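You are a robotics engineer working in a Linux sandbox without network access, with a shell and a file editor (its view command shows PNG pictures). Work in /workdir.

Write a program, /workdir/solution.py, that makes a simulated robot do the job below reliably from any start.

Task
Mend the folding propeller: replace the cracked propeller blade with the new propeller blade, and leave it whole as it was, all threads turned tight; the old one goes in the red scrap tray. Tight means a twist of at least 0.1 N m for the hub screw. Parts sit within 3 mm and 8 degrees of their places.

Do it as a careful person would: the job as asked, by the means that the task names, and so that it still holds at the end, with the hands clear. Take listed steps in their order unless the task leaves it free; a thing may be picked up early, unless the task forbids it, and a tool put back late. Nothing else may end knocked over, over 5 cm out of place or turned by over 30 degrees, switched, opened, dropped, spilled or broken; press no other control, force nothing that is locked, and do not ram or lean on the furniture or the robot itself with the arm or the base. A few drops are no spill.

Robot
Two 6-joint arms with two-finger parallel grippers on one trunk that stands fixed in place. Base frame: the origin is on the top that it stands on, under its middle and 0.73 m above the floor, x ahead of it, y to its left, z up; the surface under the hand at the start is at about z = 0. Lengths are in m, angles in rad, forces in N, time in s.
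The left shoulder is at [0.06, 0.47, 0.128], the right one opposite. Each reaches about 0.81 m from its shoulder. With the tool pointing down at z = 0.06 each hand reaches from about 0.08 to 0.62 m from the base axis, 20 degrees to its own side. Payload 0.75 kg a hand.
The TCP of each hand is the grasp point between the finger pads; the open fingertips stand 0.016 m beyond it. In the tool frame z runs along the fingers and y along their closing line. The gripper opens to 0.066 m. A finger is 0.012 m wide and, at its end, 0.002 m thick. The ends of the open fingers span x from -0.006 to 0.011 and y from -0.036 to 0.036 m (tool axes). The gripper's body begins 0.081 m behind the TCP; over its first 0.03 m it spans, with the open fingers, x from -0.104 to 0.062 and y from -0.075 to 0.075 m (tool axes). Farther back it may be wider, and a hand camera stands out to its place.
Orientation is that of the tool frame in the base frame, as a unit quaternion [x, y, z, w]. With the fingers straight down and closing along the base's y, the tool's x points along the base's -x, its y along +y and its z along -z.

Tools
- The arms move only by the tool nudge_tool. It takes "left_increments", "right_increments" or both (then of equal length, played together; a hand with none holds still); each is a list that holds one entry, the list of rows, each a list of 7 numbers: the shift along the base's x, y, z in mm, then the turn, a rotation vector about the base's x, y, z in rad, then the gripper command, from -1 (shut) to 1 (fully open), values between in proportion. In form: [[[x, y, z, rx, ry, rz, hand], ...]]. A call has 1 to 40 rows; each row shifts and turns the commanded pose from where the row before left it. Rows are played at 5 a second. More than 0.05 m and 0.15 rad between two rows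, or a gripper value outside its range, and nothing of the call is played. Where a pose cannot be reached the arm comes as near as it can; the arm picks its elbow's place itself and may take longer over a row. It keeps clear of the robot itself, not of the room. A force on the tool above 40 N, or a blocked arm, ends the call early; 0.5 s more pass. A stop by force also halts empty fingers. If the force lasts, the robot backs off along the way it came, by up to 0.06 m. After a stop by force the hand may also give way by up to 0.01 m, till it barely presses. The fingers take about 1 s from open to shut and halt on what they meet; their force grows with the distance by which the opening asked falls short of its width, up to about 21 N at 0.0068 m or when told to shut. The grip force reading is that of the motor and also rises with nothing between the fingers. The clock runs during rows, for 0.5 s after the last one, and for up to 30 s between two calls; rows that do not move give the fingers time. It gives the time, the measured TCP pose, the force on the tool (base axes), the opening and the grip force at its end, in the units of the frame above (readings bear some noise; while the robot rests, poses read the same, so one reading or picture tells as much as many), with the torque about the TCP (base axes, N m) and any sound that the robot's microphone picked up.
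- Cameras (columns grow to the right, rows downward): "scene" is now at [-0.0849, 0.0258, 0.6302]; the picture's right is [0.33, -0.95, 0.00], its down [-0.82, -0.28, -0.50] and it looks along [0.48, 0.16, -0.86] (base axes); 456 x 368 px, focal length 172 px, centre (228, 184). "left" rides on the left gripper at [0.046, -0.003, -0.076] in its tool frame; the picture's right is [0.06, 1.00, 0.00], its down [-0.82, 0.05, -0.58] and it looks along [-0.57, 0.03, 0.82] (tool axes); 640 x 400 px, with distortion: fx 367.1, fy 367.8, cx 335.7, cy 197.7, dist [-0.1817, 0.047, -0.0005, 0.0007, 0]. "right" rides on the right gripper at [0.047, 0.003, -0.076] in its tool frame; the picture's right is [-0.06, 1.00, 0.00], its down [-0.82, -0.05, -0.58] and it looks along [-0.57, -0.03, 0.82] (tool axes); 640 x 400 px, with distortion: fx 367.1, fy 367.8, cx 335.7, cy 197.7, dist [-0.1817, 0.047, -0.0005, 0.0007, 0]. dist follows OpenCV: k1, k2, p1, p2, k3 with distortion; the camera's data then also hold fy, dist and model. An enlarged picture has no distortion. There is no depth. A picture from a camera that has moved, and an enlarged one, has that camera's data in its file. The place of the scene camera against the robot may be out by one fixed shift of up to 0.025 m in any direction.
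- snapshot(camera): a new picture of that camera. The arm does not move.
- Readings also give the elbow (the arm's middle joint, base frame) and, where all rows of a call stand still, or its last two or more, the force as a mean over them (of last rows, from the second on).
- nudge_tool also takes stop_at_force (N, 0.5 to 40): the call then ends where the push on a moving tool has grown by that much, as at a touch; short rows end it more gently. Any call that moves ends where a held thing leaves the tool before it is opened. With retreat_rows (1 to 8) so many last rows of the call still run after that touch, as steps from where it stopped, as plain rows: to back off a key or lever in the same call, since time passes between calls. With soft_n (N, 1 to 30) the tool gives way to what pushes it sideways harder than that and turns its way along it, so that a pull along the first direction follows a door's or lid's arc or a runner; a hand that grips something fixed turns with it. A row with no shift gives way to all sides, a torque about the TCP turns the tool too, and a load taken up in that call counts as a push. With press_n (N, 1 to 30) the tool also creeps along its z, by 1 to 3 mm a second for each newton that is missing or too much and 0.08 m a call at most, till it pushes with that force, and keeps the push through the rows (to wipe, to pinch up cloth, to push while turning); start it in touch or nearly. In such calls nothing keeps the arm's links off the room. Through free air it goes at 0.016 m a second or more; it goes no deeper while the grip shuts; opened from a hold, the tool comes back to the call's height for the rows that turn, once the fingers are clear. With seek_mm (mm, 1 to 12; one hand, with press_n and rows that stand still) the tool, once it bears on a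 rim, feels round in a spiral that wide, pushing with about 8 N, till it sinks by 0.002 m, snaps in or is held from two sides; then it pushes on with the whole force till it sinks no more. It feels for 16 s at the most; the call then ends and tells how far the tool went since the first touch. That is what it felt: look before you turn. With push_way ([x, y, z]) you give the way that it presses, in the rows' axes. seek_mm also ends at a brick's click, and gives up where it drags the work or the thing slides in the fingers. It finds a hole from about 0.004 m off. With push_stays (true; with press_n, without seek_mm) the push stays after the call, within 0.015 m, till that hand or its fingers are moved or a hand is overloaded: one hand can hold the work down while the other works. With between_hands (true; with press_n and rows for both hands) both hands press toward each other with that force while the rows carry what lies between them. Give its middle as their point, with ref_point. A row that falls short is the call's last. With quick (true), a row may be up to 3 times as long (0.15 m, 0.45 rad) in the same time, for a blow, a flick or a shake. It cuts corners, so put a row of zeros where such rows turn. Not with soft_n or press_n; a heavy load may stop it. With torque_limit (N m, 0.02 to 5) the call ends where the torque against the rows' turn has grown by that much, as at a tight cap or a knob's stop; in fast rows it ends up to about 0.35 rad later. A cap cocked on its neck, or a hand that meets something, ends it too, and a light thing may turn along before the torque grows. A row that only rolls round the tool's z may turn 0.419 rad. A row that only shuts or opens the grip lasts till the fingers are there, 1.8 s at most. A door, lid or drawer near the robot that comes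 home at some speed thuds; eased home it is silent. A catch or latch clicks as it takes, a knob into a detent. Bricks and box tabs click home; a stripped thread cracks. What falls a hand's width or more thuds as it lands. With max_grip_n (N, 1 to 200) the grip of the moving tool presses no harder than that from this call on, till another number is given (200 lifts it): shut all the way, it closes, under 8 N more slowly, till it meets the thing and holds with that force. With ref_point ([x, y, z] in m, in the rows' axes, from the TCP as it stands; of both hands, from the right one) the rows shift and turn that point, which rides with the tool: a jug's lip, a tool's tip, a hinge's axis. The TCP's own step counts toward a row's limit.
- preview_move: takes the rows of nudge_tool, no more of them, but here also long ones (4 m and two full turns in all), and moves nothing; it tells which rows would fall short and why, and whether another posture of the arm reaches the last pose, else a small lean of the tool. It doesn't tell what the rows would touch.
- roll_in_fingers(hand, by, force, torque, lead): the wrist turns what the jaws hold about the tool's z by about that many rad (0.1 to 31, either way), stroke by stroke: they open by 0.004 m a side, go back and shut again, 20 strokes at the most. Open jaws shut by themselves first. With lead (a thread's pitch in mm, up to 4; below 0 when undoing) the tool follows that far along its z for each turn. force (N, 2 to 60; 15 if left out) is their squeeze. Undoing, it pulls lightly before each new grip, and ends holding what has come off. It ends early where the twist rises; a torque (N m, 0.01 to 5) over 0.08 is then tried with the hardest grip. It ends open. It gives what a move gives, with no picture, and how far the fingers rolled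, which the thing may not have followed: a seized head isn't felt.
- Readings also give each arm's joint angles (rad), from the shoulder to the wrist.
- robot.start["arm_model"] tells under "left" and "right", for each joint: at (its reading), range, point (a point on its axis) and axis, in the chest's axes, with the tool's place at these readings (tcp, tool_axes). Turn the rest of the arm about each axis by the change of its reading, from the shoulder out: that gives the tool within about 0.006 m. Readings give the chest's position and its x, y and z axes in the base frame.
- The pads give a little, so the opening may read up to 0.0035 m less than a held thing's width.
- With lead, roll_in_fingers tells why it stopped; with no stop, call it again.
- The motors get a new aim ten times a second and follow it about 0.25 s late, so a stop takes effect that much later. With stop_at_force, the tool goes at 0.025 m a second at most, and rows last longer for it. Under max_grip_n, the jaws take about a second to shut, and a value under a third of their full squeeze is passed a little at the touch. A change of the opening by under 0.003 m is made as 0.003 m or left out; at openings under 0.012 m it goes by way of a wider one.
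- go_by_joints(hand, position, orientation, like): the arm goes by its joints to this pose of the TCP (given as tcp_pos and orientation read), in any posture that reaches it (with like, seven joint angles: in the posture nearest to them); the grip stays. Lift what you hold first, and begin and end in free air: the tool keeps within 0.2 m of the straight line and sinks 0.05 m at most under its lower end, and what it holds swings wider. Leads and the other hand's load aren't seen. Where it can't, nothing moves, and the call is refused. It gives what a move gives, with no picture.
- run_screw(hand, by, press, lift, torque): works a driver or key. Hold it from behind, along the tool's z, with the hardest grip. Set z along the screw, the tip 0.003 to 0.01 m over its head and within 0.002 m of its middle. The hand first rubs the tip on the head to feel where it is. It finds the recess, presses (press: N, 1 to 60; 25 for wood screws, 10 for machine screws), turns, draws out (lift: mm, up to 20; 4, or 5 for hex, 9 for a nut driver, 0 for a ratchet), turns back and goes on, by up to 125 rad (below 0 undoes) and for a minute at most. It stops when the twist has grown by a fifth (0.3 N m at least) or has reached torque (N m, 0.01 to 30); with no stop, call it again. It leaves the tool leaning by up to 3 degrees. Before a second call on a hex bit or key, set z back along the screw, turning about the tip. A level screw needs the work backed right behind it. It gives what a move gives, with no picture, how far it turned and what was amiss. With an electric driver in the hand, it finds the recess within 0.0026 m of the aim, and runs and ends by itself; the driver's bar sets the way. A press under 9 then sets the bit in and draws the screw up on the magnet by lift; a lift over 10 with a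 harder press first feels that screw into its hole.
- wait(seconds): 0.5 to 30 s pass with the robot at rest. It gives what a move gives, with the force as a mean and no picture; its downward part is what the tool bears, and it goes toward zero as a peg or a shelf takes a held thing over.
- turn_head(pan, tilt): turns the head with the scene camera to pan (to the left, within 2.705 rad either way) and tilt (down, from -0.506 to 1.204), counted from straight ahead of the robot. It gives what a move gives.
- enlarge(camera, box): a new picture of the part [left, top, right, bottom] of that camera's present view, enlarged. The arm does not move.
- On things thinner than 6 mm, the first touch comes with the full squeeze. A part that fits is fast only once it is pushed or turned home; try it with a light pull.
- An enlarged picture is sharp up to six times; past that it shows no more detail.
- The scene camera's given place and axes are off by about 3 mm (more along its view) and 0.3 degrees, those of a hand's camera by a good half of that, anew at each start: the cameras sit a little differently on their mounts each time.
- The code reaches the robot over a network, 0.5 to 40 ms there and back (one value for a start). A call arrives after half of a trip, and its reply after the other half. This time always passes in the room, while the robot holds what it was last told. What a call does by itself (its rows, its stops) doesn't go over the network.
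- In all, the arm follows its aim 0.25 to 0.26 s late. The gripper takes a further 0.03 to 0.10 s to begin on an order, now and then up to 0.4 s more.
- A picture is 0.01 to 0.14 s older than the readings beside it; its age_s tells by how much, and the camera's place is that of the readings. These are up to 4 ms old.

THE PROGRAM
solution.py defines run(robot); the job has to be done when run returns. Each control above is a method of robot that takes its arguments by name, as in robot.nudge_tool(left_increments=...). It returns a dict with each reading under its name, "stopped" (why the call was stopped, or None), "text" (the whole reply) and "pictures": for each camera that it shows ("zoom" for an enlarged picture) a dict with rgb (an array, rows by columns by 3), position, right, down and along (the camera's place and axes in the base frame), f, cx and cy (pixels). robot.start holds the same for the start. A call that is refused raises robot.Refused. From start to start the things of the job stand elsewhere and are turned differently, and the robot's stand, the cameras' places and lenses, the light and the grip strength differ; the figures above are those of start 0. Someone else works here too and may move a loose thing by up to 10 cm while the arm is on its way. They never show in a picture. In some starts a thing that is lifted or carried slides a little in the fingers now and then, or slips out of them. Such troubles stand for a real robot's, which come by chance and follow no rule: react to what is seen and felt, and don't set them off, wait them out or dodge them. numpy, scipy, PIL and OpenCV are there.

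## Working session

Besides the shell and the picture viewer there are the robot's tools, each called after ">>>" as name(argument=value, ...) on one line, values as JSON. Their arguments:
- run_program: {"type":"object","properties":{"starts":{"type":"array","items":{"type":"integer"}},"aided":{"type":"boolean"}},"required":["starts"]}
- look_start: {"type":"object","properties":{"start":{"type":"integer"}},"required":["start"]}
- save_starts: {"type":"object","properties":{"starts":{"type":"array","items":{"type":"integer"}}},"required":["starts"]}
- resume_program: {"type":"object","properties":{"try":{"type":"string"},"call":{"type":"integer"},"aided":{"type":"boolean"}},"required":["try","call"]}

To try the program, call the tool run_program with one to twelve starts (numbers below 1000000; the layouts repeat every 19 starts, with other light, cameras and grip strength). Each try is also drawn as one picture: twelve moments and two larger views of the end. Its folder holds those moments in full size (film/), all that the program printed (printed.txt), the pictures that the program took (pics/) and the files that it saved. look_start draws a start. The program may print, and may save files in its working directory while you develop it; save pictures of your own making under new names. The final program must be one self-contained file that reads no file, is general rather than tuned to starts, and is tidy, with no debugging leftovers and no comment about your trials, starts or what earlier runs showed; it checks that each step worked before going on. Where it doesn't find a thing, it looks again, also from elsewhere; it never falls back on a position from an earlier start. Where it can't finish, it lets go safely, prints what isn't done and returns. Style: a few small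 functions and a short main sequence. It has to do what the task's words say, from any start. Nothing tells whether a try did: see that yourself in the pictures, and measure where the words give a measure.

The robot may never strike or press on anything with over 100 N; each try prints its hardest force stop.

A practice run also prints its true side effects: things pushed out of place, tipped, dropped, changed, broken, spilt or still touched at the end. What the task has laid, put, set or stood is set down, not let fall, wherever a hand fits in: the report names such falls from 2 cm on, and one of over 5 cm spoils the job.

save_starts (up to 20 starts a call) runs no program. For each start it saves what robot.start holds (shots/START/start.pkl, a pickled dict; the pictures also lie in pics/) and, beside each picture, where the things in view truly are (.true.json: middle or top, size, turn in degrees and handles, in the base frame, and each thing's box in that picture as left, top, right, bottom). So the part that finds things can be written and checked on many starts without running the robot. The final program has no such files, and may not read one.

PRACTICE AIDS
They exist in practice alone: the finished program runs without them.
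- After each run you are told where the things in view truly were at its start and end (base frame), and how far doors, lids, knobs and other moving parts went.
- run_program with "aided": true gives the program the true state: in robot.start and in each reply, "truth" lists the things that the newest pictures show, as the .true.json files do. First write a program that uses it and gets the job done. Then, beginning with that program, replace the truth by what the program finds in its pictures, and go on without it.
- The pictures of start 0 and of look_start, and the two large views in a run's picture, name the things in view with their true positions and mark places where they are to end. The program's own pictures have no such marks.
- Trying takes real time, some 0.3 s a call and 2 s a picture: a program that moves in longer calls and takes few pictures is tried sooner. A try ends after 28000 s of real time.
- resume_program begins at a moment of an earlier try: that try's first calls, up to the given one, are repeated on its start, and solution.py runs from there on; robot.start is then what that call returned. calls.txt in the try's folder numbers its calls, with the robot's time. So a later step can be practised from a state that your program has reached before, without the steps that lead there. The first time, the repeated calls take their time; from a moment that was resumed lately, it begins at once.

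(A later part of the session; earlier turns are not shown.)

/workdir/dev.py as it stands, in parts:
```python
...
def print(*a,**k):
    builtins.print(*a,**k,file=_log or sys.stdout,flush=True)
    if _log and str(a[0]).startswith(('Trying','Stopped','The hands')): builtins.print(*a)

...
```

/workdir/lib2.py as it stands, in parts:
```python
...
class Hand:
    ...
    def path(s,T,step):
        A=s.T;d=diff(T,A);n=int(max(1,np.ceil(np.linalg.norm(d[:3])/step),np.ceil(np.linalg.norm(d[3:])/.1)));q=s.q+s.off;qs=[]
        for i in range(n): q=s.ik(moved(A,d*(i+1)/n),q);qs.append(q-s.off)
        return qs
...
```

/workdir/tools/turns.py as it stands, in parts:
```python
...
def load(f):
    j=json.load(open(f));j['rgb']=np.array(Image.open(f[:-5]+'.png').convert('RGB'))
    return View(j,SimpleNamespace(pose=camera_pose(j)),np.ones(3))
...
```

>>> run_program(starts=[157,158,159,160,161,162,163,164,165,166,167,168], aided=false)

```text
start 157: the program ran to its end; ended at 1724 s after 1340 calls; force stops 0; side effects: none; picture: runs/118_start157/film.png
truly, at the start (base frame, m): propeller blade middle [0.305, 0.046, 0.067], turned 90.0 degrees; propeller blade middle [0.061, 0.144, 0.005], turned 33.0 degrees; hub plate middle [0.305, -0.05, 0.08], turned -90.0 degrees; spinner cap middle [0.305, -0.05, 0.094], turned -90.0 degrees; cracked propeller blade middle [0.305, -0.146, 0.067], turned -90.0 degrees; scrap top [0.42, 0.17, 0.004], turned -90.0 degrees; red scrap tray middle [0.42, 0.17, 0.011], turned -90.0 degrees; screw block middle [0.402, -0.201, 0.004], turned -113.0 degrees; cross screwdriver middle [0.134, -0.133, 0.015], turned 118.0 degrees; propeller leaflet middle [0.594, -0.029, 0.133], turned -90.0 degrees;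 camera lens middle [0.41, 0.405, 0.015], turned -90.0 degrees; lens cap middle [0.225, 0.405, 0.006], turned -90.0 degrees; gimbal yoke middle [0.57, -0.38, 0.033], turned -92.0 degrees; large silver thumb nut middle [0.225, 0.48, 0.007], turned -90.0 degrees
truly, at the end (base frame, m): propeller blade middle [0.305, 0.046, 0.067], turned 90.0 degrees; propeller blade middle [0.304, -0.146, 0.067], turned -90.0 degrees; hub plate middle [0.305, -0.05, 0.08], turned -91.0 degrees; spinner cap middle [0.305, -0.05, 0.094], turned -89.0 degrees; cracked propeller blade middle [0.42, 0.171, 0.009], turned -91.0 degrees; scrap top [0.42, 0.17, 0.004], turned -90.0 degrees; lens cap middle [0.225, 0.405, 0.006], turned -90.0 degrees; camera lens middle [0.41, 0.405, 0.015], turned -90.0 degrees; large silver thumb nut middle [0.225, 0.48, 0.007], turned -90.0 degrees; screw block middle [0.402, -0.201, 0.004], turned -113.0 degrees; survey camera middle [0.41, 0.515, 0.022], turned -90.0 degrees; red scrap tray middle [0.42, 0.17, 0.011], turned -90.0 degrees; pan motor middle [0.225, 0.555, 0.01], turned -90.0 degrees; cross screwdriver middle [0.134, -0.133, 0.015], turned 118.0 degrees; gimbal yoke middle [0.57, -0.38, 0.033], turned -92.0 degrees; gimbal mounting plate middle [0.31, 0.68, 0.024], turned -90.0 degrees
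Trying again: the right arm was held up on its way: stopped in row 1 (right hand): the held thing left the tool; the commanded pose is now the measured one
Trying again: the new blade is not where it was

start 158: the program ran to its end; ended at 1440 s after 1117 calls; force stops 0; side effects: none; picture: runs/118_start158/film.png
truly, at the start (base frame, m): propeller blade middle [0.305, 0.046, 0.067], turned 90.0 degrees; propeller blade middle [0.142, 0.074, 0.005], turned -128.0 degrees; hub plate middle [0.305, -0.05, 0.08], turned -90.0 degrees; spinner cap middle [0.305, -0.05, 0.094], turned -90.0 degrees; cracked propeller blade middle [0.305, -0.146, 0.067], turned -90.0 degrees; scrap top [0.42, 0.17, 0.004], turned -90.0 degrees; red scrap tray middle [0.42, 0.17, 0.011], turned -90.0 degrees; screw block middle [0.386, -0.032, 0.004], turned -77.0 degrees; cross screwdriver middle [0.156, -0.258, 0.015], turned 79.0 degrees; propeller leaflet middle [0.581, 0.012, 0.133], turned -88.0 degrees; camera lens middle [0.41, 0.405, 0.015], turned -90.0 degrees; lens cap middle [0.225, 0.405, 0.006], turned -90.0 degrees; gimbal yoke middle [0.57, -0.38, 0.033], turned -92.0 degrees
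truly, at the end (base frame, m): propeller blade middle [0.305, 0.046, 0.067], turned 90.0 degrees; propeller blade middle [0.304, -0.146, 0.067], turned -91.0 degrees; hub plate middle [0.305, -0.049, 0.08], turned -87.0 degrees; spinner cap middle [0.305, -0.05, 0.094], turned -89.0 degrees; cracked propeller blade middle [0.419, 0.171, 0.009], turned -90.0 degrees; scrap top [0.42, 0.17, 0.004], turned -90.0 degrees; lens cap middle [0.225, 0.405, 0.006], turned -90.0 degrees; camera lens middle [0.41, 0.405, 0.015], turned -90.0 degrees; cross screwdriver middle [0.156, -0.258, 0.015], turned 79.0 degrees; large silver thumb nut middle [0.225, 0.48, 0.007], turned -90.0 degrees; survey camera middle [0.41, 0.515, 0.022], turned -90.0 degrees; red scrap tray middle [0.42, 0.17, 0.011], turned -90.0 degrees; pan motor middle [0.225, 0.555, 0.01], turned -90.0 degrees; gimbal yoke middle [0.57, -0.38, 0.033], turned -92.0 degrees; screw block middle [0.386, -0.032, 0.004], turned -77.0 degrees; gimbal mounting plate middle [0.31, 0.68, 0.024], turned -90.0 degrees

start 159: the program ran to its end; ended at 1404 s after 1076 calls; force stops 0; side effects: none; picture: runs/118_start159/film.png
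truly, at the start (base frame, m): propeller blade middle [0.355, 0.046, 0.067], turned 90.0 degrees; propeller blade middle [0.173, 0.041, 0.005], turned -155.0 degrees; hub plate middle [0.355, -0.05, 0.08], turned -90.0 degrees; spinner cap middle [0.355, -0.05, 0.094], turned -90.0 degrees; cracked propeller blade middle [0.355, -0.146, 0.067], turned -90.0 degrees; scrap top [0.47, 0.17, 0.004], turned -90.0 degrees; cross screwdriver middle [0.176, -0.215, 0.015], turned 52.0 degrees; red scrap tray middle [0.47, 0.17, 0.011], turned -90.0 degrees; screw block middle [0.459, -0.202, 0.004], turned -71.0 degrees; lens cap middle [0.275, 0.405, 0.006], turned -90.0 degrees; camera lens middle [0.46, 0.405, 0.015], turned -90.0 degrees; propeller leaflet middle [0.637, -0.043, 0.133], turned -91.0 degrees; large silver thumb nut middle [0.275, 0.48, 0.007], turned -90.0 degrees; gimbal yoke middle [0.62, -0.38, 0.033], turned -92.0 degrees
truly, at the end (base frame, m): propeller blade middle [0.355, 0.046, 0.067], turned 90.0 degrees; propeller blade middle [0.354, -0.146, 0.067], turned -91.0 degrees; hub plate middle [0.355, -0.049, 0.08], turned -88.0 degrees; spinner cap middle [0.355, -0.05, 0.094], turned -89.0 degrees; cracked propeller blade middle [0.467, 0.177, 0.009], turned -89.0 degrees; scrap top [0.469, 0.17, 0.004], turned -90.0 degrees; lens cap middle [0.275, 0.405, 0.006], turned -90.0 degrees; large silver thumb nut middle [0.275, 0.48, 0.007], turned -90.0 degrees; camera lens middle [0.46, 0.405, 0.015], turned -90.0 degrees; cross screwdriver middle [0.176, -0.215, 0.015], turned 52.0 degrees; screw block middle [0.459, -0.202, 0.004], turned -72.0 degrees; pan motor middle [0.275, 0.555, 0.01], turned -90.0 degrees; survey camera middle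 [0.46, 0.515, 0.022], turned -90.0 degrees; red scrap tray middle [0.469, 0.17, 0.011], turned -90.0 degrees; gimbal yoke middle [0.62, -0.38, 0.033], turned -92.0 degrees; gimbal mounting plate middle [0.36, 0.68, 0.024], turned -90.0 degrees

start 160: the program ran to its end; ended at 1438 s after 1116 calls; force stops 0; side effects: none; picture: runs/118_start160/film.png
truly, at the start (base frame, m): propeller blade middle [0.355, 0.046, 0.067], turned 90.0 degrees; propeller blade middle [0.191, 0.049, 0.005], turned -26.0 degrees; hub plate middle [0.355, -0.05, 0.08], turned -90.0 degrees; spinner cap middle [0.355, -0.05, 0.094], turned -90.0 degrees; cracked propeller blade middle [0.355, -0.146, 0.067], turned -90.0 degrees; scrap top [0.47, 0.17, 0.004], turned -90.0 degrees; red scrap tray middle [0.47, 0.17, 0.011], turned -90.0 degrees; screw block middle [0.462, -0.112, 0.004], turned -117.0 degrees; cross screwdriver middle [0.165, -0.235, 0.015], turned 67.0 degrees; propeller leaflet middle [0.63, -0.029, 0.133], turned -93.0 degrees; lens cap middle [0.275, 0.405, 0.006], turned -90.0 degrees; camera lens middle [0.46, 0.405, 0.015], turned -90.0 degrees; large silver thumb nut middle [0.275, 0.48, 0.007], turned -90.0 degrees
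truly, at the end (base frame, m): propeller blade middle [0.355, 0.046, 0.067], turned 90.0 degrees; propeller blade middle [0.355, -0.146, 0.067], turned -90.0 degrees; hub plate middle [0.355, -0.05, 0.08], turned -88.0 degrees; spinner cap middle [0.355, -0.05, 0.094], turned -88.0 degrees; cracked propeller blade middle [0.468, 0.175, 0.009], turned -90.0 degrees; scrap top [0.47, 0.17, 0.004], turned -90.0 degrees; lens cap middle [0.275, 0.405, 0.006], turned -90.0 degrees; cross screwdriver middle [0.165, -0.235, 0.015], turned 67.0 degrees; large silver thumb nut middle [0.275, 0.48, 0.007], turned -90.0 degrees; camera lens middle [0.46, 0.405, 0.015], turned -90.0 degrees; pan motor middle [0.275, 0.555, 0.01], turned -90.0 degrees; survey camera middle [0.46, 0.515, 0.022], turned -90.0 degrees; red scrap tray middle [0.47, 0.17, 0.011], turned -90.0 degrees; screw block middle [0.462, -0.112, 0.004], turned -117.0 degrees; gimbal yoke middle [0.62, -0.38, 0.033], turned -92.0 degrees; gimbal mounting plate middle [0.36, 0.68, 0.024], turned -90.0 degrees
Trying again: the new blade is not where it was

start 161: the program ran to its end; ended at 754 s after 594 calls; force stops 0; side effects: none; picture: runs/118_start161/film.png
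truly, at the start (base frame, m): propeller blade middle [0.255, 0.046, 0.067], turned 90.0 degrees; propeller blade middle [0.164, 0.031, 0.005], turned -69.0 degrees; hub plate middle [0.255, -0.05, 0.08], turned -90.0 degrees; spinner cap middle [0.255, -0.05, 0.094], turned -90.0 degrees; cracked propeller blade middle [0.255, -0.146, 0.067], turned -90.0 degrees; scrap top [0.37, 0.17, 0.004], turned -90.0 degrees; red scrap tray middle [0.37, 0.17, 0.011], turned -90.0 degrees; propeller leaflet middle [0.531, -0.024, 0.133], turned -87.0 degrees; screw block middle [0.382, -0.201, 0.004], turned -83.0 degrees; cross screwdriver middle [0.037, -0.174, 0.015], turned 102.0 degrees; camera lens middle [0.36, 0.405, 0.015], turned -90.0 degrees; lens cap middle [0.175, 0.405, 0.006], turned -90.0 degrees
truly, at the end (base frame, m): propeller blade middle [0.255, 0.046, 0.067], turned 90.0 degrees; propeller blade middle [0.305, -0.035, 0.005], turned -94.0 degrees; hub plate middle [0.377, -0.232, 0.015], turned -36.0 degrees; hub screw middle [0.362, -0.222, 0.008], turned 94.0 degrees; hub screw middle [0.391, -0.244, 0.008], turned 139.0 degrees; spinner cap middle [0.402, -0.301, 0.018], turned -90.0 degrees; cracked propeller blade middle [0.369, 0.173, 0.009], turned -91.0 degrees; scrap top [0.37, 0.17, 0.004], turned -90.0 degrees; camera lens middle [0.36, 0.405, 0.015], turned -90.0 degrees; lens cap middle [0.175, 0.405, 0.006], turned -90.0 degrees; screw block middle [0.382, -0.201, 0.004], turned -83.0 degrees; red scrap tray middle [0.37, 0.17, 0.011], turned -90.0 degrees; survey camera middle [0.36, 0.515, 0.022], turned -90.0 degrees; large silver thumb nut middle [0.175, 0.48, 0.007], turned -90.0 degrees; gimbal yoke middle [0.52, -0.38,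 0.033], turned -92.0 degrees; pan motor middle [0.175, 0.555, 0.01], turned -90.0 degrees
Trying again: the new blade is not where it was
Stopped, as the new blade cannot be brought into reach. Not done: set the new blade on its pin; put the hub plate back; turn the screws tight; push the spinner cap on

start 162: the program ran to its end; ended at 1467 s after 1148 calls; force stops 0; side effects: none; picture: runs/118_start162/film.png
truly, at the start (base frame, m): propeller blade middle [0.305, -0.004, 0.067], turned 90.0 degrees; propeller blade middle [0.228, 0.184, 0.005], turned 71.0 degrees; hub plate middle [0.305, -0.1, 0.08], turned -90.0 degrees; spinner cap middle [0.305, -0.1, 0.094], turned -90.0 degrees; cracked propeller blade middle [0.305, -0.196, 0.067], turned -90.0 degrees; scrap top [0.42, 0.12, 0.004], turned -90.0 degrees; screw block middle [0.4, -0.156, 0.004], turned -108.0 degrees; red scrap tray middle [0.42, 0.12, 0.011], turned -90.0 degrees; cross screwdriver middle [0.143, -0.237, 0.015], turned 109.0 degrees; propeller leaflet middle [0.583, -0.066, 0.133], turned -89.0 degrees; gimbal yoke middle [0.57, -0.43, 0.033], turned -92.0 degrees; lens cap middle [0.225, 0.355, 0.006], turned -90.0 degrees; camera lens middle [0.41, 0.355, 0.015], turned -90.0 degrees; large silver thumb nut middle [0.225, 0.43, 0.007], turned -90.0 degrees
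truly, at the end (base frame, m): propeller blade middle [0.305, -0.004, 0.067], turned 90.0 degrees; propeller blade middle [0.304, -0.196, 0.067], turned -91.0 degrees; hub plate middle [0.305, -0.099, 0.08], turned -93.0 degrees; spinner cap middle [0.305, -0.1, 0.094], turned -90.0 degrees; cracked propeller blade middle [0.418, 0.123, 0.009], turned -90.0 degrees; scrap top [0.42, 0.12, 0.004], turned -90.0 degrees; lens cap middle [0.225, 0.355, 0.006], turned -90.0 degrees; camera lens middle [0.41, 0.355, 0.015], turned -90.0 degrees; large silver thumb nut middle [0.225, 0.43, 0.007], turned -90.0 degrees; survey camera middle [0.41, 0.465, 0.022], turned -90.0 degrees; cross screwdriver middle [0.143, -0.237, 0.015], turned 109.0 degrees; pan motor middle [0.225, 0.505, 0.01], turned -90.0 degrees; screw block middle [0.4, -0.156, 0.004], turned -108.0 degrees; red scrap tray middle [0.42, 0.12, 0.011], turned -90.0 degrees; gimbal yoke middle [0.57, -0.43, 0.033], turned -92.0 degrees; gimbal mounting plate middle [0.31, 0.63, 0.024], turned -90.0 degrees
Trying again: the new blade is not where it was

start 163: the program ran to its end; ended at 1409 s after 1097 calls; force stops 0; side effects: none; picture: runs/118_start163/film.png
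truly, at the start (base frame, m): propeller blade middle [0.355, 0.046, 0.067], turned 90.0 degrees; propeller blade middle [0.185, 0.105, 0.005], turned 28.0 degrees; hub plate middle [0.355, -0.05, 0.08], turned -90.0 degrees; spinner cap middle [0.355, -0.05, 0.094], turned -90.0 degrees; cracked propeller blade middle [0.355, -0.146, 0.067], turned -90.0 degrees; scrap top [0.47, 0.17, 0.004], turned -90.0 degrees; cross screwdriver middle [0.24, -0.141, 0.015], turned 92.0 degrees; screw block middle [0.461, -0.139, 0.004], turned -57.0 degrees; red scrap tray middle [0.47, 0.17, 0.011], turned -90.0 degrees; lens cap middle [0.275, 0.405, 0.006], turned -90.0 degrees; propeller leaflet middle [0.64, 0.068, 0.133], turned -89.0 degrees; camera lens middle [0.46, 0.405, 0.015], turned -90.0 degrees; large silver thumb nut middle [0.275, 0.48, 0.007], turned -90.0 degrees
truly, at the end (base frame, m): propeller blade middle [0.355, 0.046, 0.067], turned 90.0 degrees; propeller blade middle [0.354, -0.146, 0.067], turned -91.0 degrees; hub plate middle [0.355, -0.05, 0.08], turned -88.0 degrees; spinner cap middle [0.355, -0.05, 0.094], turned -89.0 degrees; cracked propeller blade middle [0.472, 0.173, 0.009], turned -89.0 degrees; scrap top [0.47, 0.17, 0.004], turned -90.0 degrees; lens cap middle [0.275, 0.405, 0.006], turned -90.0 degrees; large silver thumb nut middle [0.275, 0.48, 0.007], turned -90.0 degrees; camera lens middle [0.46, 0.405, 0.015], turned -90.0 degrees; cross screwdriver middle [0.24, -0.141, 0.015], turned 92.0 degrees; pan motor middle [0.275, 0.555, 0.01], turned -90.0 degrees; survey camera middle [0.46, 0.515, 0.022], turned -90.0 degrees; red scrap tray middle [0.47, 0.17, 0.011], turned -90.0 degrees; screw block middle [0.461,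 -0.139, 0.004], turned -57.0 degrees; gimbal yoke middle [0.62, -0.38, 0.033], turned -92.0 degrees; gimbal mounting plate middle [0.36, 0.68, 0.024], turned -90.0 degrees

start 164: the program ran to its end; ended at 1499 s after 1189 calls; force stops 0; side effects: none; picture: runs/118_start164/film.png
truly, at the start (base frame, m): propeller blade middle [0.305, 0.046, 0.067], turned 90.0 degrees; propeller blade middle [0.156, 0.084, 0.005], turned -91.0 degrees; hub plate middle [0.305, -0.05, 0.08], turned -90.0 degrees; spinner cap middle [0.305, -0.05, 0.094], turned -90.0 degrees; cracked propeller blade middle [0.305, -0.146, 0.067], turned -90.0 degrees; scrap top [0.42, 0.17, 0.004], turned -90.0 degrees; red scrap tray middle [0.42, 0.17, 0.011], turned -90.0 degrees; cross screwdriver middle [0.127, -0.152, 0.015], turned 92.0 degrees; propeller leaflet middle [0.59, -0.051, 0.133], turned -91.0 degrees; screw block middle [0.429, -0.169, 0.004], turned -122.0 degrees; camera lens middle [0.41, 0.405, 0.015], turned -90.0 degrees; lens cap middle [0.225, 0.405, 0.006], turned -90.0 degrees
truly, at the end (base frame, m): propeller blade middle [0.305, 0.046, 0.067], turned 90.0 degrees; propeller blade middle [0.304, -0.146, 0.067], turned -91.0 degrees; hub plate middle [0.305, -0.049, 0.08], turned -88.0 degrees; spinner cap middle [0.305, -0.05, 0.094], turned -90.0 degrees; cracked propeller blade middle [0.419, 0.172, 0.009], turned -90.0 degrees; scrap top [0.42, 0.17, 0.004], turned -90.0 degrees; lens cap middle [0.225, 0.405, 0.006], turned -90.0 degrees; camera lens middle [0.41, 0.405, 0.015], turned -90.0 degrees; large silver thumb nut middle [0.225, 0.48, 0.007], turned -90.0 degrees; survey camera middle [0.41, 0.515, 0.022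], turned -90.0 degrees; red scrap tray middle [0.42, 0.17, 0.011], turned -90.0 degrees; screw block middle [0.429, -0.169, 0.004], turned -122.0 degrees; pan motor middle [0.225, 0.555, 0.01], turned -90.0 degrees; cross screwdriver middle [0.127, -0.152, 0.015], turned 92.0 degrees; gimbal yoke middle [0.57, -0.38, 0.033], turned -92.0 degrees; gimbal mounting plate middle [0.31, 0.68, 0.024], turned -90.0 degrees

start 165: the program ran to its end; ended at 1399 s after 1068 calls; force stops 0; side effects: none; picture: runs/118_start165/film.png
truly, at the start (base frame, m): propeller blade middle [0.355, -0.004, 0.067], turned 90.0 degrees; propeller blade middle [0.309, 0.201, 0.005], turned -4.0 degrees; hub plate middle [0.355, -0.1, 0.08], turned -90.0 degrees; spinner cap middle [0.355, -0.1, 0.094], turned -90.0 degrees; cracked propeller blade middle [0.355, -0.196, 0.067], turned -90.0 degrees; scrap top [0.47, 0.12, 0.004], turned -90.0 degrees; cross screwdriver middle [0.23, -0.281, 0.015], turned 114.0 degrees; red scrap tray middle [0.47, 0.12, 0.011], turned -90.0 degrees; screw block middle [0.485, -0.187, 0.004], turned -80.0 degrees; lens cap middle [0.275, 0.355, 0.006], turned -90.0 degrees; camera lens middle [0.46, 0.355, 0.015], turned -90.0 degrees; propeller leaflet middle [0.639, -0.095, 0.133], turned -91.0 degrees; large silver thumb nut middle [0.275, 0.43, 0.007], turned -90.0 degrees; survey camera middle [0.46, 0.465, 0.022], turned -90.0 degrees
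truly, at the end (base frame, m): propeller blade middle [0.355, -0.004, 0.067], turned 90.0 degrees; propeller blade middle [0.355, -0.196, 0.067], turned -90.0 degrees; hub plate middle [0.355, -0.1, 0.08], turned -90.0 degrees; spinner cap middle [0.355, -0.1, 0.094], turned -90.0 degrees; cracked propeller blade middle [0.476, 0.117, 0.009], turned -89.0 degrees; scrap top [0.47, 0.12, 0.004], turned -90.0 degrees; lens cap middle [0.275, 0.355, 0.006], turned -90.0 degrees; cross screwdriver middle [0.23, -0.281, 0.015], turned 114.0 degrees; large silver thumb nut middle [0.275, 0.43, 0.007], turned -90.0 degrees; camera lens middle [0.46, 0.355, 0.015], turned -90.0 degrees; pan motor middle [0.275, 0.505, 0.01], turned -90.0 degrees; survey camera middle [0.46, 0.465, 0.022], turned -90.0 degrees; screw block middle [0.485, -0.187, 0.004], turned -81.0 degrees; red scrap tray middle [0.47, 0.12, 0.011], turned -90.0 degrees; gimbal mounting plate middle [0.36, 0.63, 0.024], turned -90.0 degrees; gimbal yoke middle [0.62, -0.43, 0.033], turned -92.0 degrees
Trying again: the new blade is not where it was

start 166: the program ran to its end; ended at 1356 s after 1049 calls; force stops 0; side effects: none; picture: runs/118_start166/film.png
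truly, at the start (base frame, m): propeller blade middle [0.355, -0.004, 0.067], turned 90.0 degrees; propeller blade middle [0.179, 0.053, 0.005], turned 30.0 degrees; hub plate middle [0.355, -0.1, 0.08], turned -90.0 degrees; spinner cap middle [0.355, -0.1, 0.094], turned -90.0 degrees; cracked propeller blade middle [0.355, -0.196, 0.067], turned -90.0 degrees; scrap top [0.47, 0.12, 0.004], turned -90.0 degrees; red scrap tray middle [0.47, 0.12, 0.011], turned -90.0 degrees; cross screwdriver middle [0.126, -0.173, 0.015], turned 122.0 degrees; propeller leaflet middle [0.637, -0.055, 0.133], turned -90.0 degrees; screw block middle [0.507, -0.134, 0.004], turned -90.0 degrees; lens cap middle [0.275, 0.355, 0.006], turned -90.0 degrees; camera lens middle [0.46, 0.355, 0.015], turned -90.0 degrees; gimbal yoke middle [0.62, -0.43, 0.033], turned -92.0 degrees; large silver thumb nut middle [0.275, 0.43, 0.007], turned -90.0 degrees
truly, at the end (base frame, m): propeller blade middle [0.355, -0.004, 0.067], turned 90.0 degrees; propeller blade middle [0.354, -0.196, 0.067], turned -91.0 degrees; hub plate middle [0.355, -0.099, 0.08], turned -87.0 degrees; spinner cap middle [0.355, -0.1, 0.094], turned -90.0 degrees; cracked propeller blade middle [0.47, 0.127, 0.009], turned -89.0 degrees; scrap top [0.47, 0.12, 0.004], turned -90.0 degrees; lens cap middle [0.275, 0.355, 0.006], turned -90.0 degrees; large silver thumb nut middle [0.275, 0.43, 0.007], turned -90.0 degrees; camera lens middle [0.46, 0.355, 0.015], turned -90.0 degrees; pan motor middle [0.275, 0.505, 0.01], turned -90.0 degrees; survey camera middle [0.46, 0.465, 0.022], turned -90.0 degrees; cross screwdriver middle [0.126, -0.173, 0.015], turned 122.0 degrees; red scrap tray middle [0.47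, 0.12, 0.011], turned -90.0 degrees; screw block middle [0.507, -0.134, 0.004], turned -90.0 degrees; gimbal mounting plate middle [0.36, 0.63, 0.024], turned -90.0 degrees; gimbal yoke middle [0.62, -0.43, 0.033], turned -92.0 degrees
Trying again: the cracked blade is not where it was

start 167: the program ran to its end; ended at 1431 s after 1087 calls; force stops 0; side effects: none; picture: runs/118_start167/film.png
truly, at the start (base frame, m): propeller blade middle [0.305, -0.004, 0.067], turned 90.0 degrees; propeller blade middle [0.129, 0.074, 0.005], turned -79.0 degrees; hub plate middle [0.305, -0.1, 0.08], turned -90.0 degrees; spinner cap middle [0.305, -0.1, 0.094], turned -90.0 degrees; cracked propeller blade middle [0.305, -0.196, 0.067], turned -90.0 degrees; scrap top [0.42, 0.12, 0.004], turned -90.0 degrees; red scrap tray middle [0.42, 0.12, 0.011], turned -90.0 degrees; screw block middle [0.419, -0.136, 0.004], turned -107.0 degrees; cross screwdriver middle [0.123, -0.203, 0.015], turned 111.0 degrees; propeller leaflet middle [0.578, -0.121, 0.133], turned -90.0 degrees; camera lens middle [0.41, 0.355, 0.015], turned -90.0 degrees; lens cap middle [0.225, 0.355, 0.006], turned -90.0 degrees; gimbal yoke middle [0.57, -0.43, 0.033], turned -92.0 degrees; large silver thumb nut middle [0.225, 0.43, 0.007], turned -90.0 degrees
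truly, at the end (base frame, m): propeller blade middle [0.305, -0.004, 0.067], turned 90.0 degrees; propeller blade middle [0.304, -0.195, 0.067], turned -90.0 degrees; hub plate middle [0.305, -0.099, 0.08], turned -88.0 degrees; spinner cap middle [0.305, -0.1, 0.094], turned -89.0 degrees; cracked propeller blade middle [0.421, 0.121, 0.009], turned -90.0 degrees; scrap top [0.42, 0.12, 0.004], turned -90.0 degrees; lens cap middle [0.225, 0.355, 0.006], turned -90.0 degrees; camera lens middle [0.41, 0.355, 0.015], turned -90.0 degrees; large silver thumb nut middle [0.225, 0.43, 0.007], turned -90.0 degrees; survey camera middle [0.41, 0.465, 0.022], turned -90.0 degrees; pan motor middle [0.225, 0.505, 0.01], turned -90.0 degrees; cross screwdriver middle [0.123, -0.203, 0.015], turned 111.0 degrees; screw block middle [0.419, -0.136, 0.004], turned -107.0 degrees; red scrap tray middle [0.42, 0.12, 0.011], turned -90.0 degrees; gimbal yoke middle [0.57, -0.43, 0.033], turned -92.0 degrees; gimbal mounting plate middle [0.31, 0.63, 0.024], turned -90.0 degrees

start 168: the program ran to its end; ended at 1350 s after 1049 calls; force stops 0; side effects: none; picture: runs/118_start168/film.png
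truly, at the start (base frame, m): propeller blade middle [0.355, 0.046, 0.067], turned 90.0 degrees; propeller blade middle [0.175, 0.003, 0.005], turned -171.0 degrees; hub plate middle [0.355, -0.05, 0.08], turned -90.0 degrees; spinner cap middle [0.355, -0.05, 0.094], turned -90.0 degrees; cracked propeller blade middle [0.355, -0.146, 0.067], turned -90.0 degrees; scrap top [0.424, 0.05, 0.004], turned -90.0 degrees; red scrap tray middle [0.424, 0.05, 0.011], turned -90.0 degrees; screw block middle [0.433, -0.214, 0.004], turned -109.0 degrees; cross screwdriver middle [0.229, -0.258, 0.015], turned 85.0 degrees; propeller leaflet middle [0.626, 0.082, 0.133], turned -86.0 degrees; lens cap middle [0.275, 0.405, 0.006], turned -90.0 degrees; camera lens middle [0.46, 0.405, 0.015], turned -90.0 degrees; gimbal yoke middle [0.62, -0.38, 0.033], turned -92.0 degrees
truly, at the end (base frame, m): propeller blade middle [0.355, 0.046, 0.067], turned 90.0 degrees; propeller blade middle [0.354, -0.146, 0.067], turned -90.0 degrees; hub plate middle [0.355, -0.049, 0.08], turned -88.0 degrees; spinner cap middle [0.355, -0.05, 0.094], turned -89.0 degrees; cracked propeller blade middle [0.423, 0.051, 0.009], turned -91.0 degrees; scrap top [0.424, 0.05, 0.004], turned -91.0 degrees; lens cap middle [0.275, 0.405, 0.006], turned -90.0 degrees; cross screwdriver middle [0.229, -0.258, 0.015], turned 85.0 degrees; large silver thumb nut middle [0.275, 0.48, 0.007], turned -90.0 degrees; camera lens middle [0.46, 0.405, 0.015], turned -90.0 degrees; screw block middle [0.433, -0.214, 0.004], turned -109.0 degrees; pan motor middle [0.275, 0.555, 0.01], turned -90.0 degrees; survey camera middle [0.46, 0.515, 0.022], turned -90.0 degrees; red scrap tray middle [0.424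, 0.05, 0.011], turned -91.0 degrees; gimbal yoke middle [0.62, -0.38, 0.033], turned -92.0 degrees; gimbal mounting plate middle [0.36, 0.68, 0.024], turned -90.0 degrees
```

View /workdir/runs/118_start161/film.png

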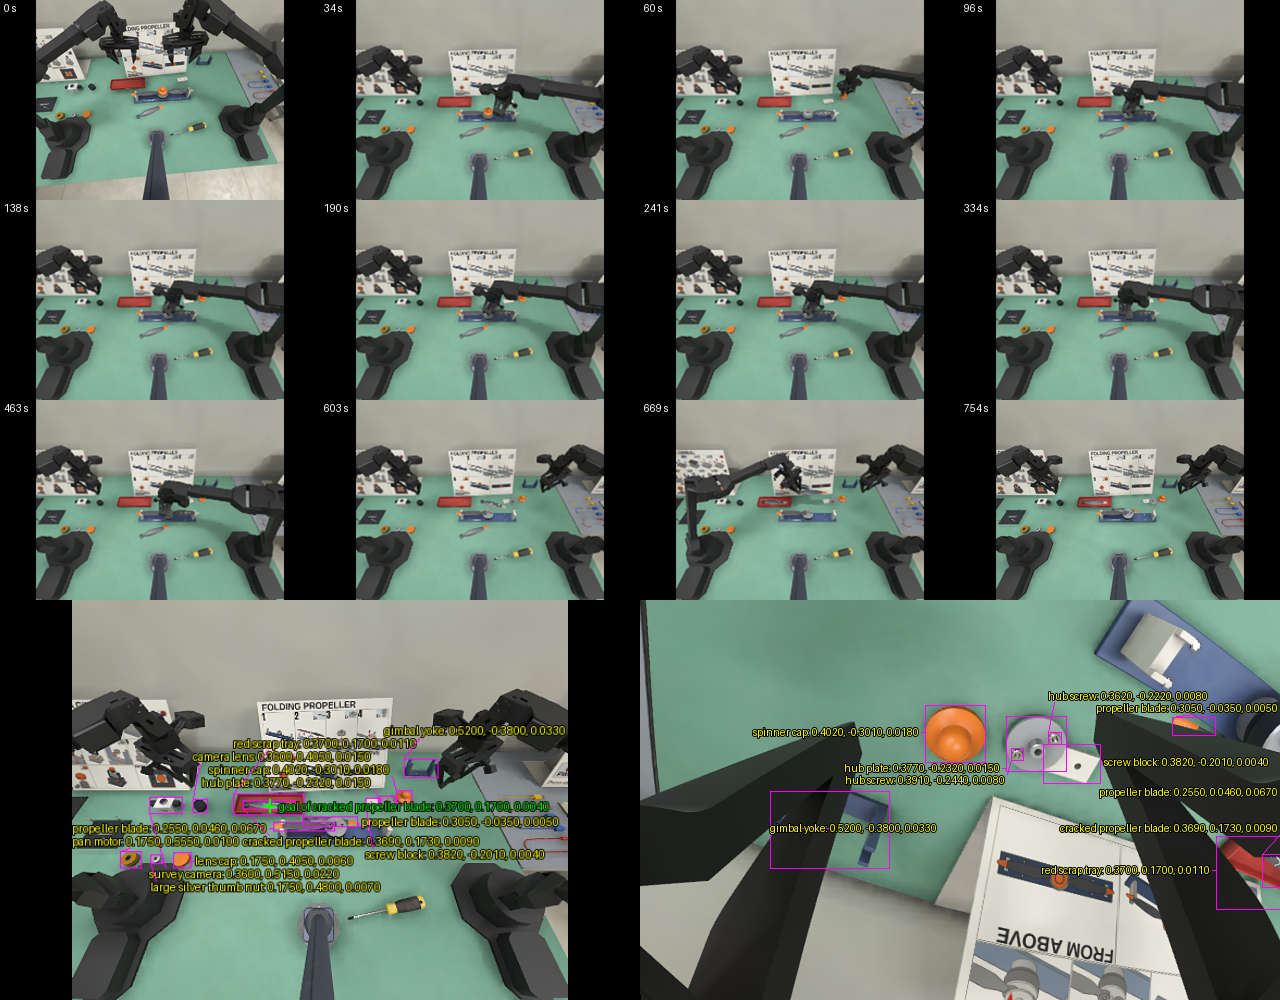

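```bash
cd /workdir; python - <<'E'
import json,glob,os,numpy as np,cv2
d='/workdir/runs/118_start161/pics'
fs=sorted(glob.glob(d+'/*.json'),key=lambda f:int(os.path.basename(f).split('_')[0]))
for f in fs[-40:]:
    j=json.load(open(f));print(os.path.basename(f)[:-5],'%.0f'%j['f'],(np.array(j['position'])*1e3).round(),end=' | ')
E
tail -n 75 runs/118_start161/calls.txt | awk '{printf "%s:%s:%s ", $1,$2,substr($4,1,4)}'
```

```text
498_right 367 [ 406. -267.  235.] | 501_zoom 616 [ 408. -266.  135.] | 503_right 367 [ 408. -266.  135.] | 511_zoom 366 [-73.  -0. 638.] | 512_zoom 907 [-73.  -0. 638.] | 513_zoom 1139 [-73.  -0. 638.] | 514_zoom 366 [-73.  -0. 638.] | 517_right 367 [259. -23. 230.] | 521_right 367 [260. -22. 214.] | 524_zoom 738 [260. -24. 182.] | 533_zoom 1037 [393.  26. 131.] | 535_zoom 616 [393.  27. 131.] | 546_left 367 [377. -34. 238.] | 549_left 367 [376. -38. 160.] | 552_zoom 766 [376. -39. 128.] | 560_zoom 366 [-73.  -0. 638.] | 562_left 367 [375. 230. 247.] | 565_left 367 [374. 232. 138.] | 567_zoom 624 [374. 232. 138.] | 575_zoom 1139 [-73.  -0. 638.] | 576_zoom 366 [-73.  -0. 638.] | 579_left 367 [140. 102. 243.] | 582_left 367 [142. 103. 166.] | 585_zoom 764 [142. 104. 131.] | 597_left 367 [357.  -0. 141.] | 599_zoom 629 [357.  -0. 141.] | 609_right 367 [353.  45. 227.] | 612_right 367 [356.  46. 148.] | 618_zoom 366 [-73.  -0. 638.] | 621_right 367 [ 415. -142.  330.] | 624_right 367 [ 348. -169.  339.] | 627_right 367 [ 283. -141.  339.] | 630_right 367 [259. -72. 337.] | 633_right 367 [290. -10. 299.] | 636_right 367 [359.  12. 259.] | 640_right 367 [421. -21. 256.] | 643_zoom 366 [-73.  -0. 638.] | 644_zoom 366 [-73.  -0. 638.] | 645_zoom 366 [-73.  -0. 638.] | 646_zoom 366 [-73.  -0. 638.] | 520:632.0:nudg 521:633.8:nudg 522:635.1:nudg 523:637.1:nudg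 524:639.0:nudg 525:643.9:nudg 526:643.9:enla 527:644.1:enla 528:649.4:nudg 529:650.4:wait 530:650.4:snap 531:652.2:nudg 532:653.2:wait 533:653.2:snap 534:654.6:nudg 535:655.6:wait 536:655.6:enla 537:657.1:nudg 538:658.2:nudg 539:659.4:nudg 540:660.9:nudg 541:661.8:nudg 542:664.1:nudg 543:666.0:nudg 544:668.8:nudg 545:670.7:nudg 546:671.7:wait 547:671.7:snap 548:672.8:wait 549:672.8:enla 550:674.2:nudg 551:675.3:nudg 552:677.2:nudg 553:678.6:nudg 554:680.5:nudg 555:682.4:nudg 556:686.4:nudg 557:691.4:nudg 558:692.4:wait 559:692.4:snap 560:694.0:nudg 561:695.0:wait 562:695.0:snap 563:696.5:wait 564:698.0:wait 565:699.9:nudg 566:704.6:nudg 567:704.6:enla 568:709.6:nudg 569:710.6:wait 570:710.6:snap 571:713.2:nudg 572:714.2:wait 573:714.2:snap 574:716.7:nudg 575:717.7:wait 576:717.7:snap 577:720.3:nudg 578:721.3:wait 579:721.3:snap 580:724.0:nudg 581:725.0:wait 582:725.0:snap 583:727.6:nudg 584:728.6:wait 585:728.6:snap 586:737.2:nudg 587:740.2:nudg 588:741.2:wait 589:741.2:snap 590:748.3:nudg 591:749.0:enla 592:754.0:enla 593:754.1:enla 594:754.2:enla 
```

```bash
cd /workdir && python - <<'E'
import cv2,numpy as np
d='runs/118_start161/pics/'
n=['597_left','599_zoom','609_right','612_right','624_right','633_right']
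ims=[cv2.putText(cv2.resize(cv2.imread(d+f+'.png'),(520,325)),f,(5,18),0,.6,(0,255,255),2) for f in n]
cv2.imwrite('chk/m.png',np.vstack([np.hstack(ims[i:i+3]) for i in (0,3)]))
E
```

```text
(no output)
```

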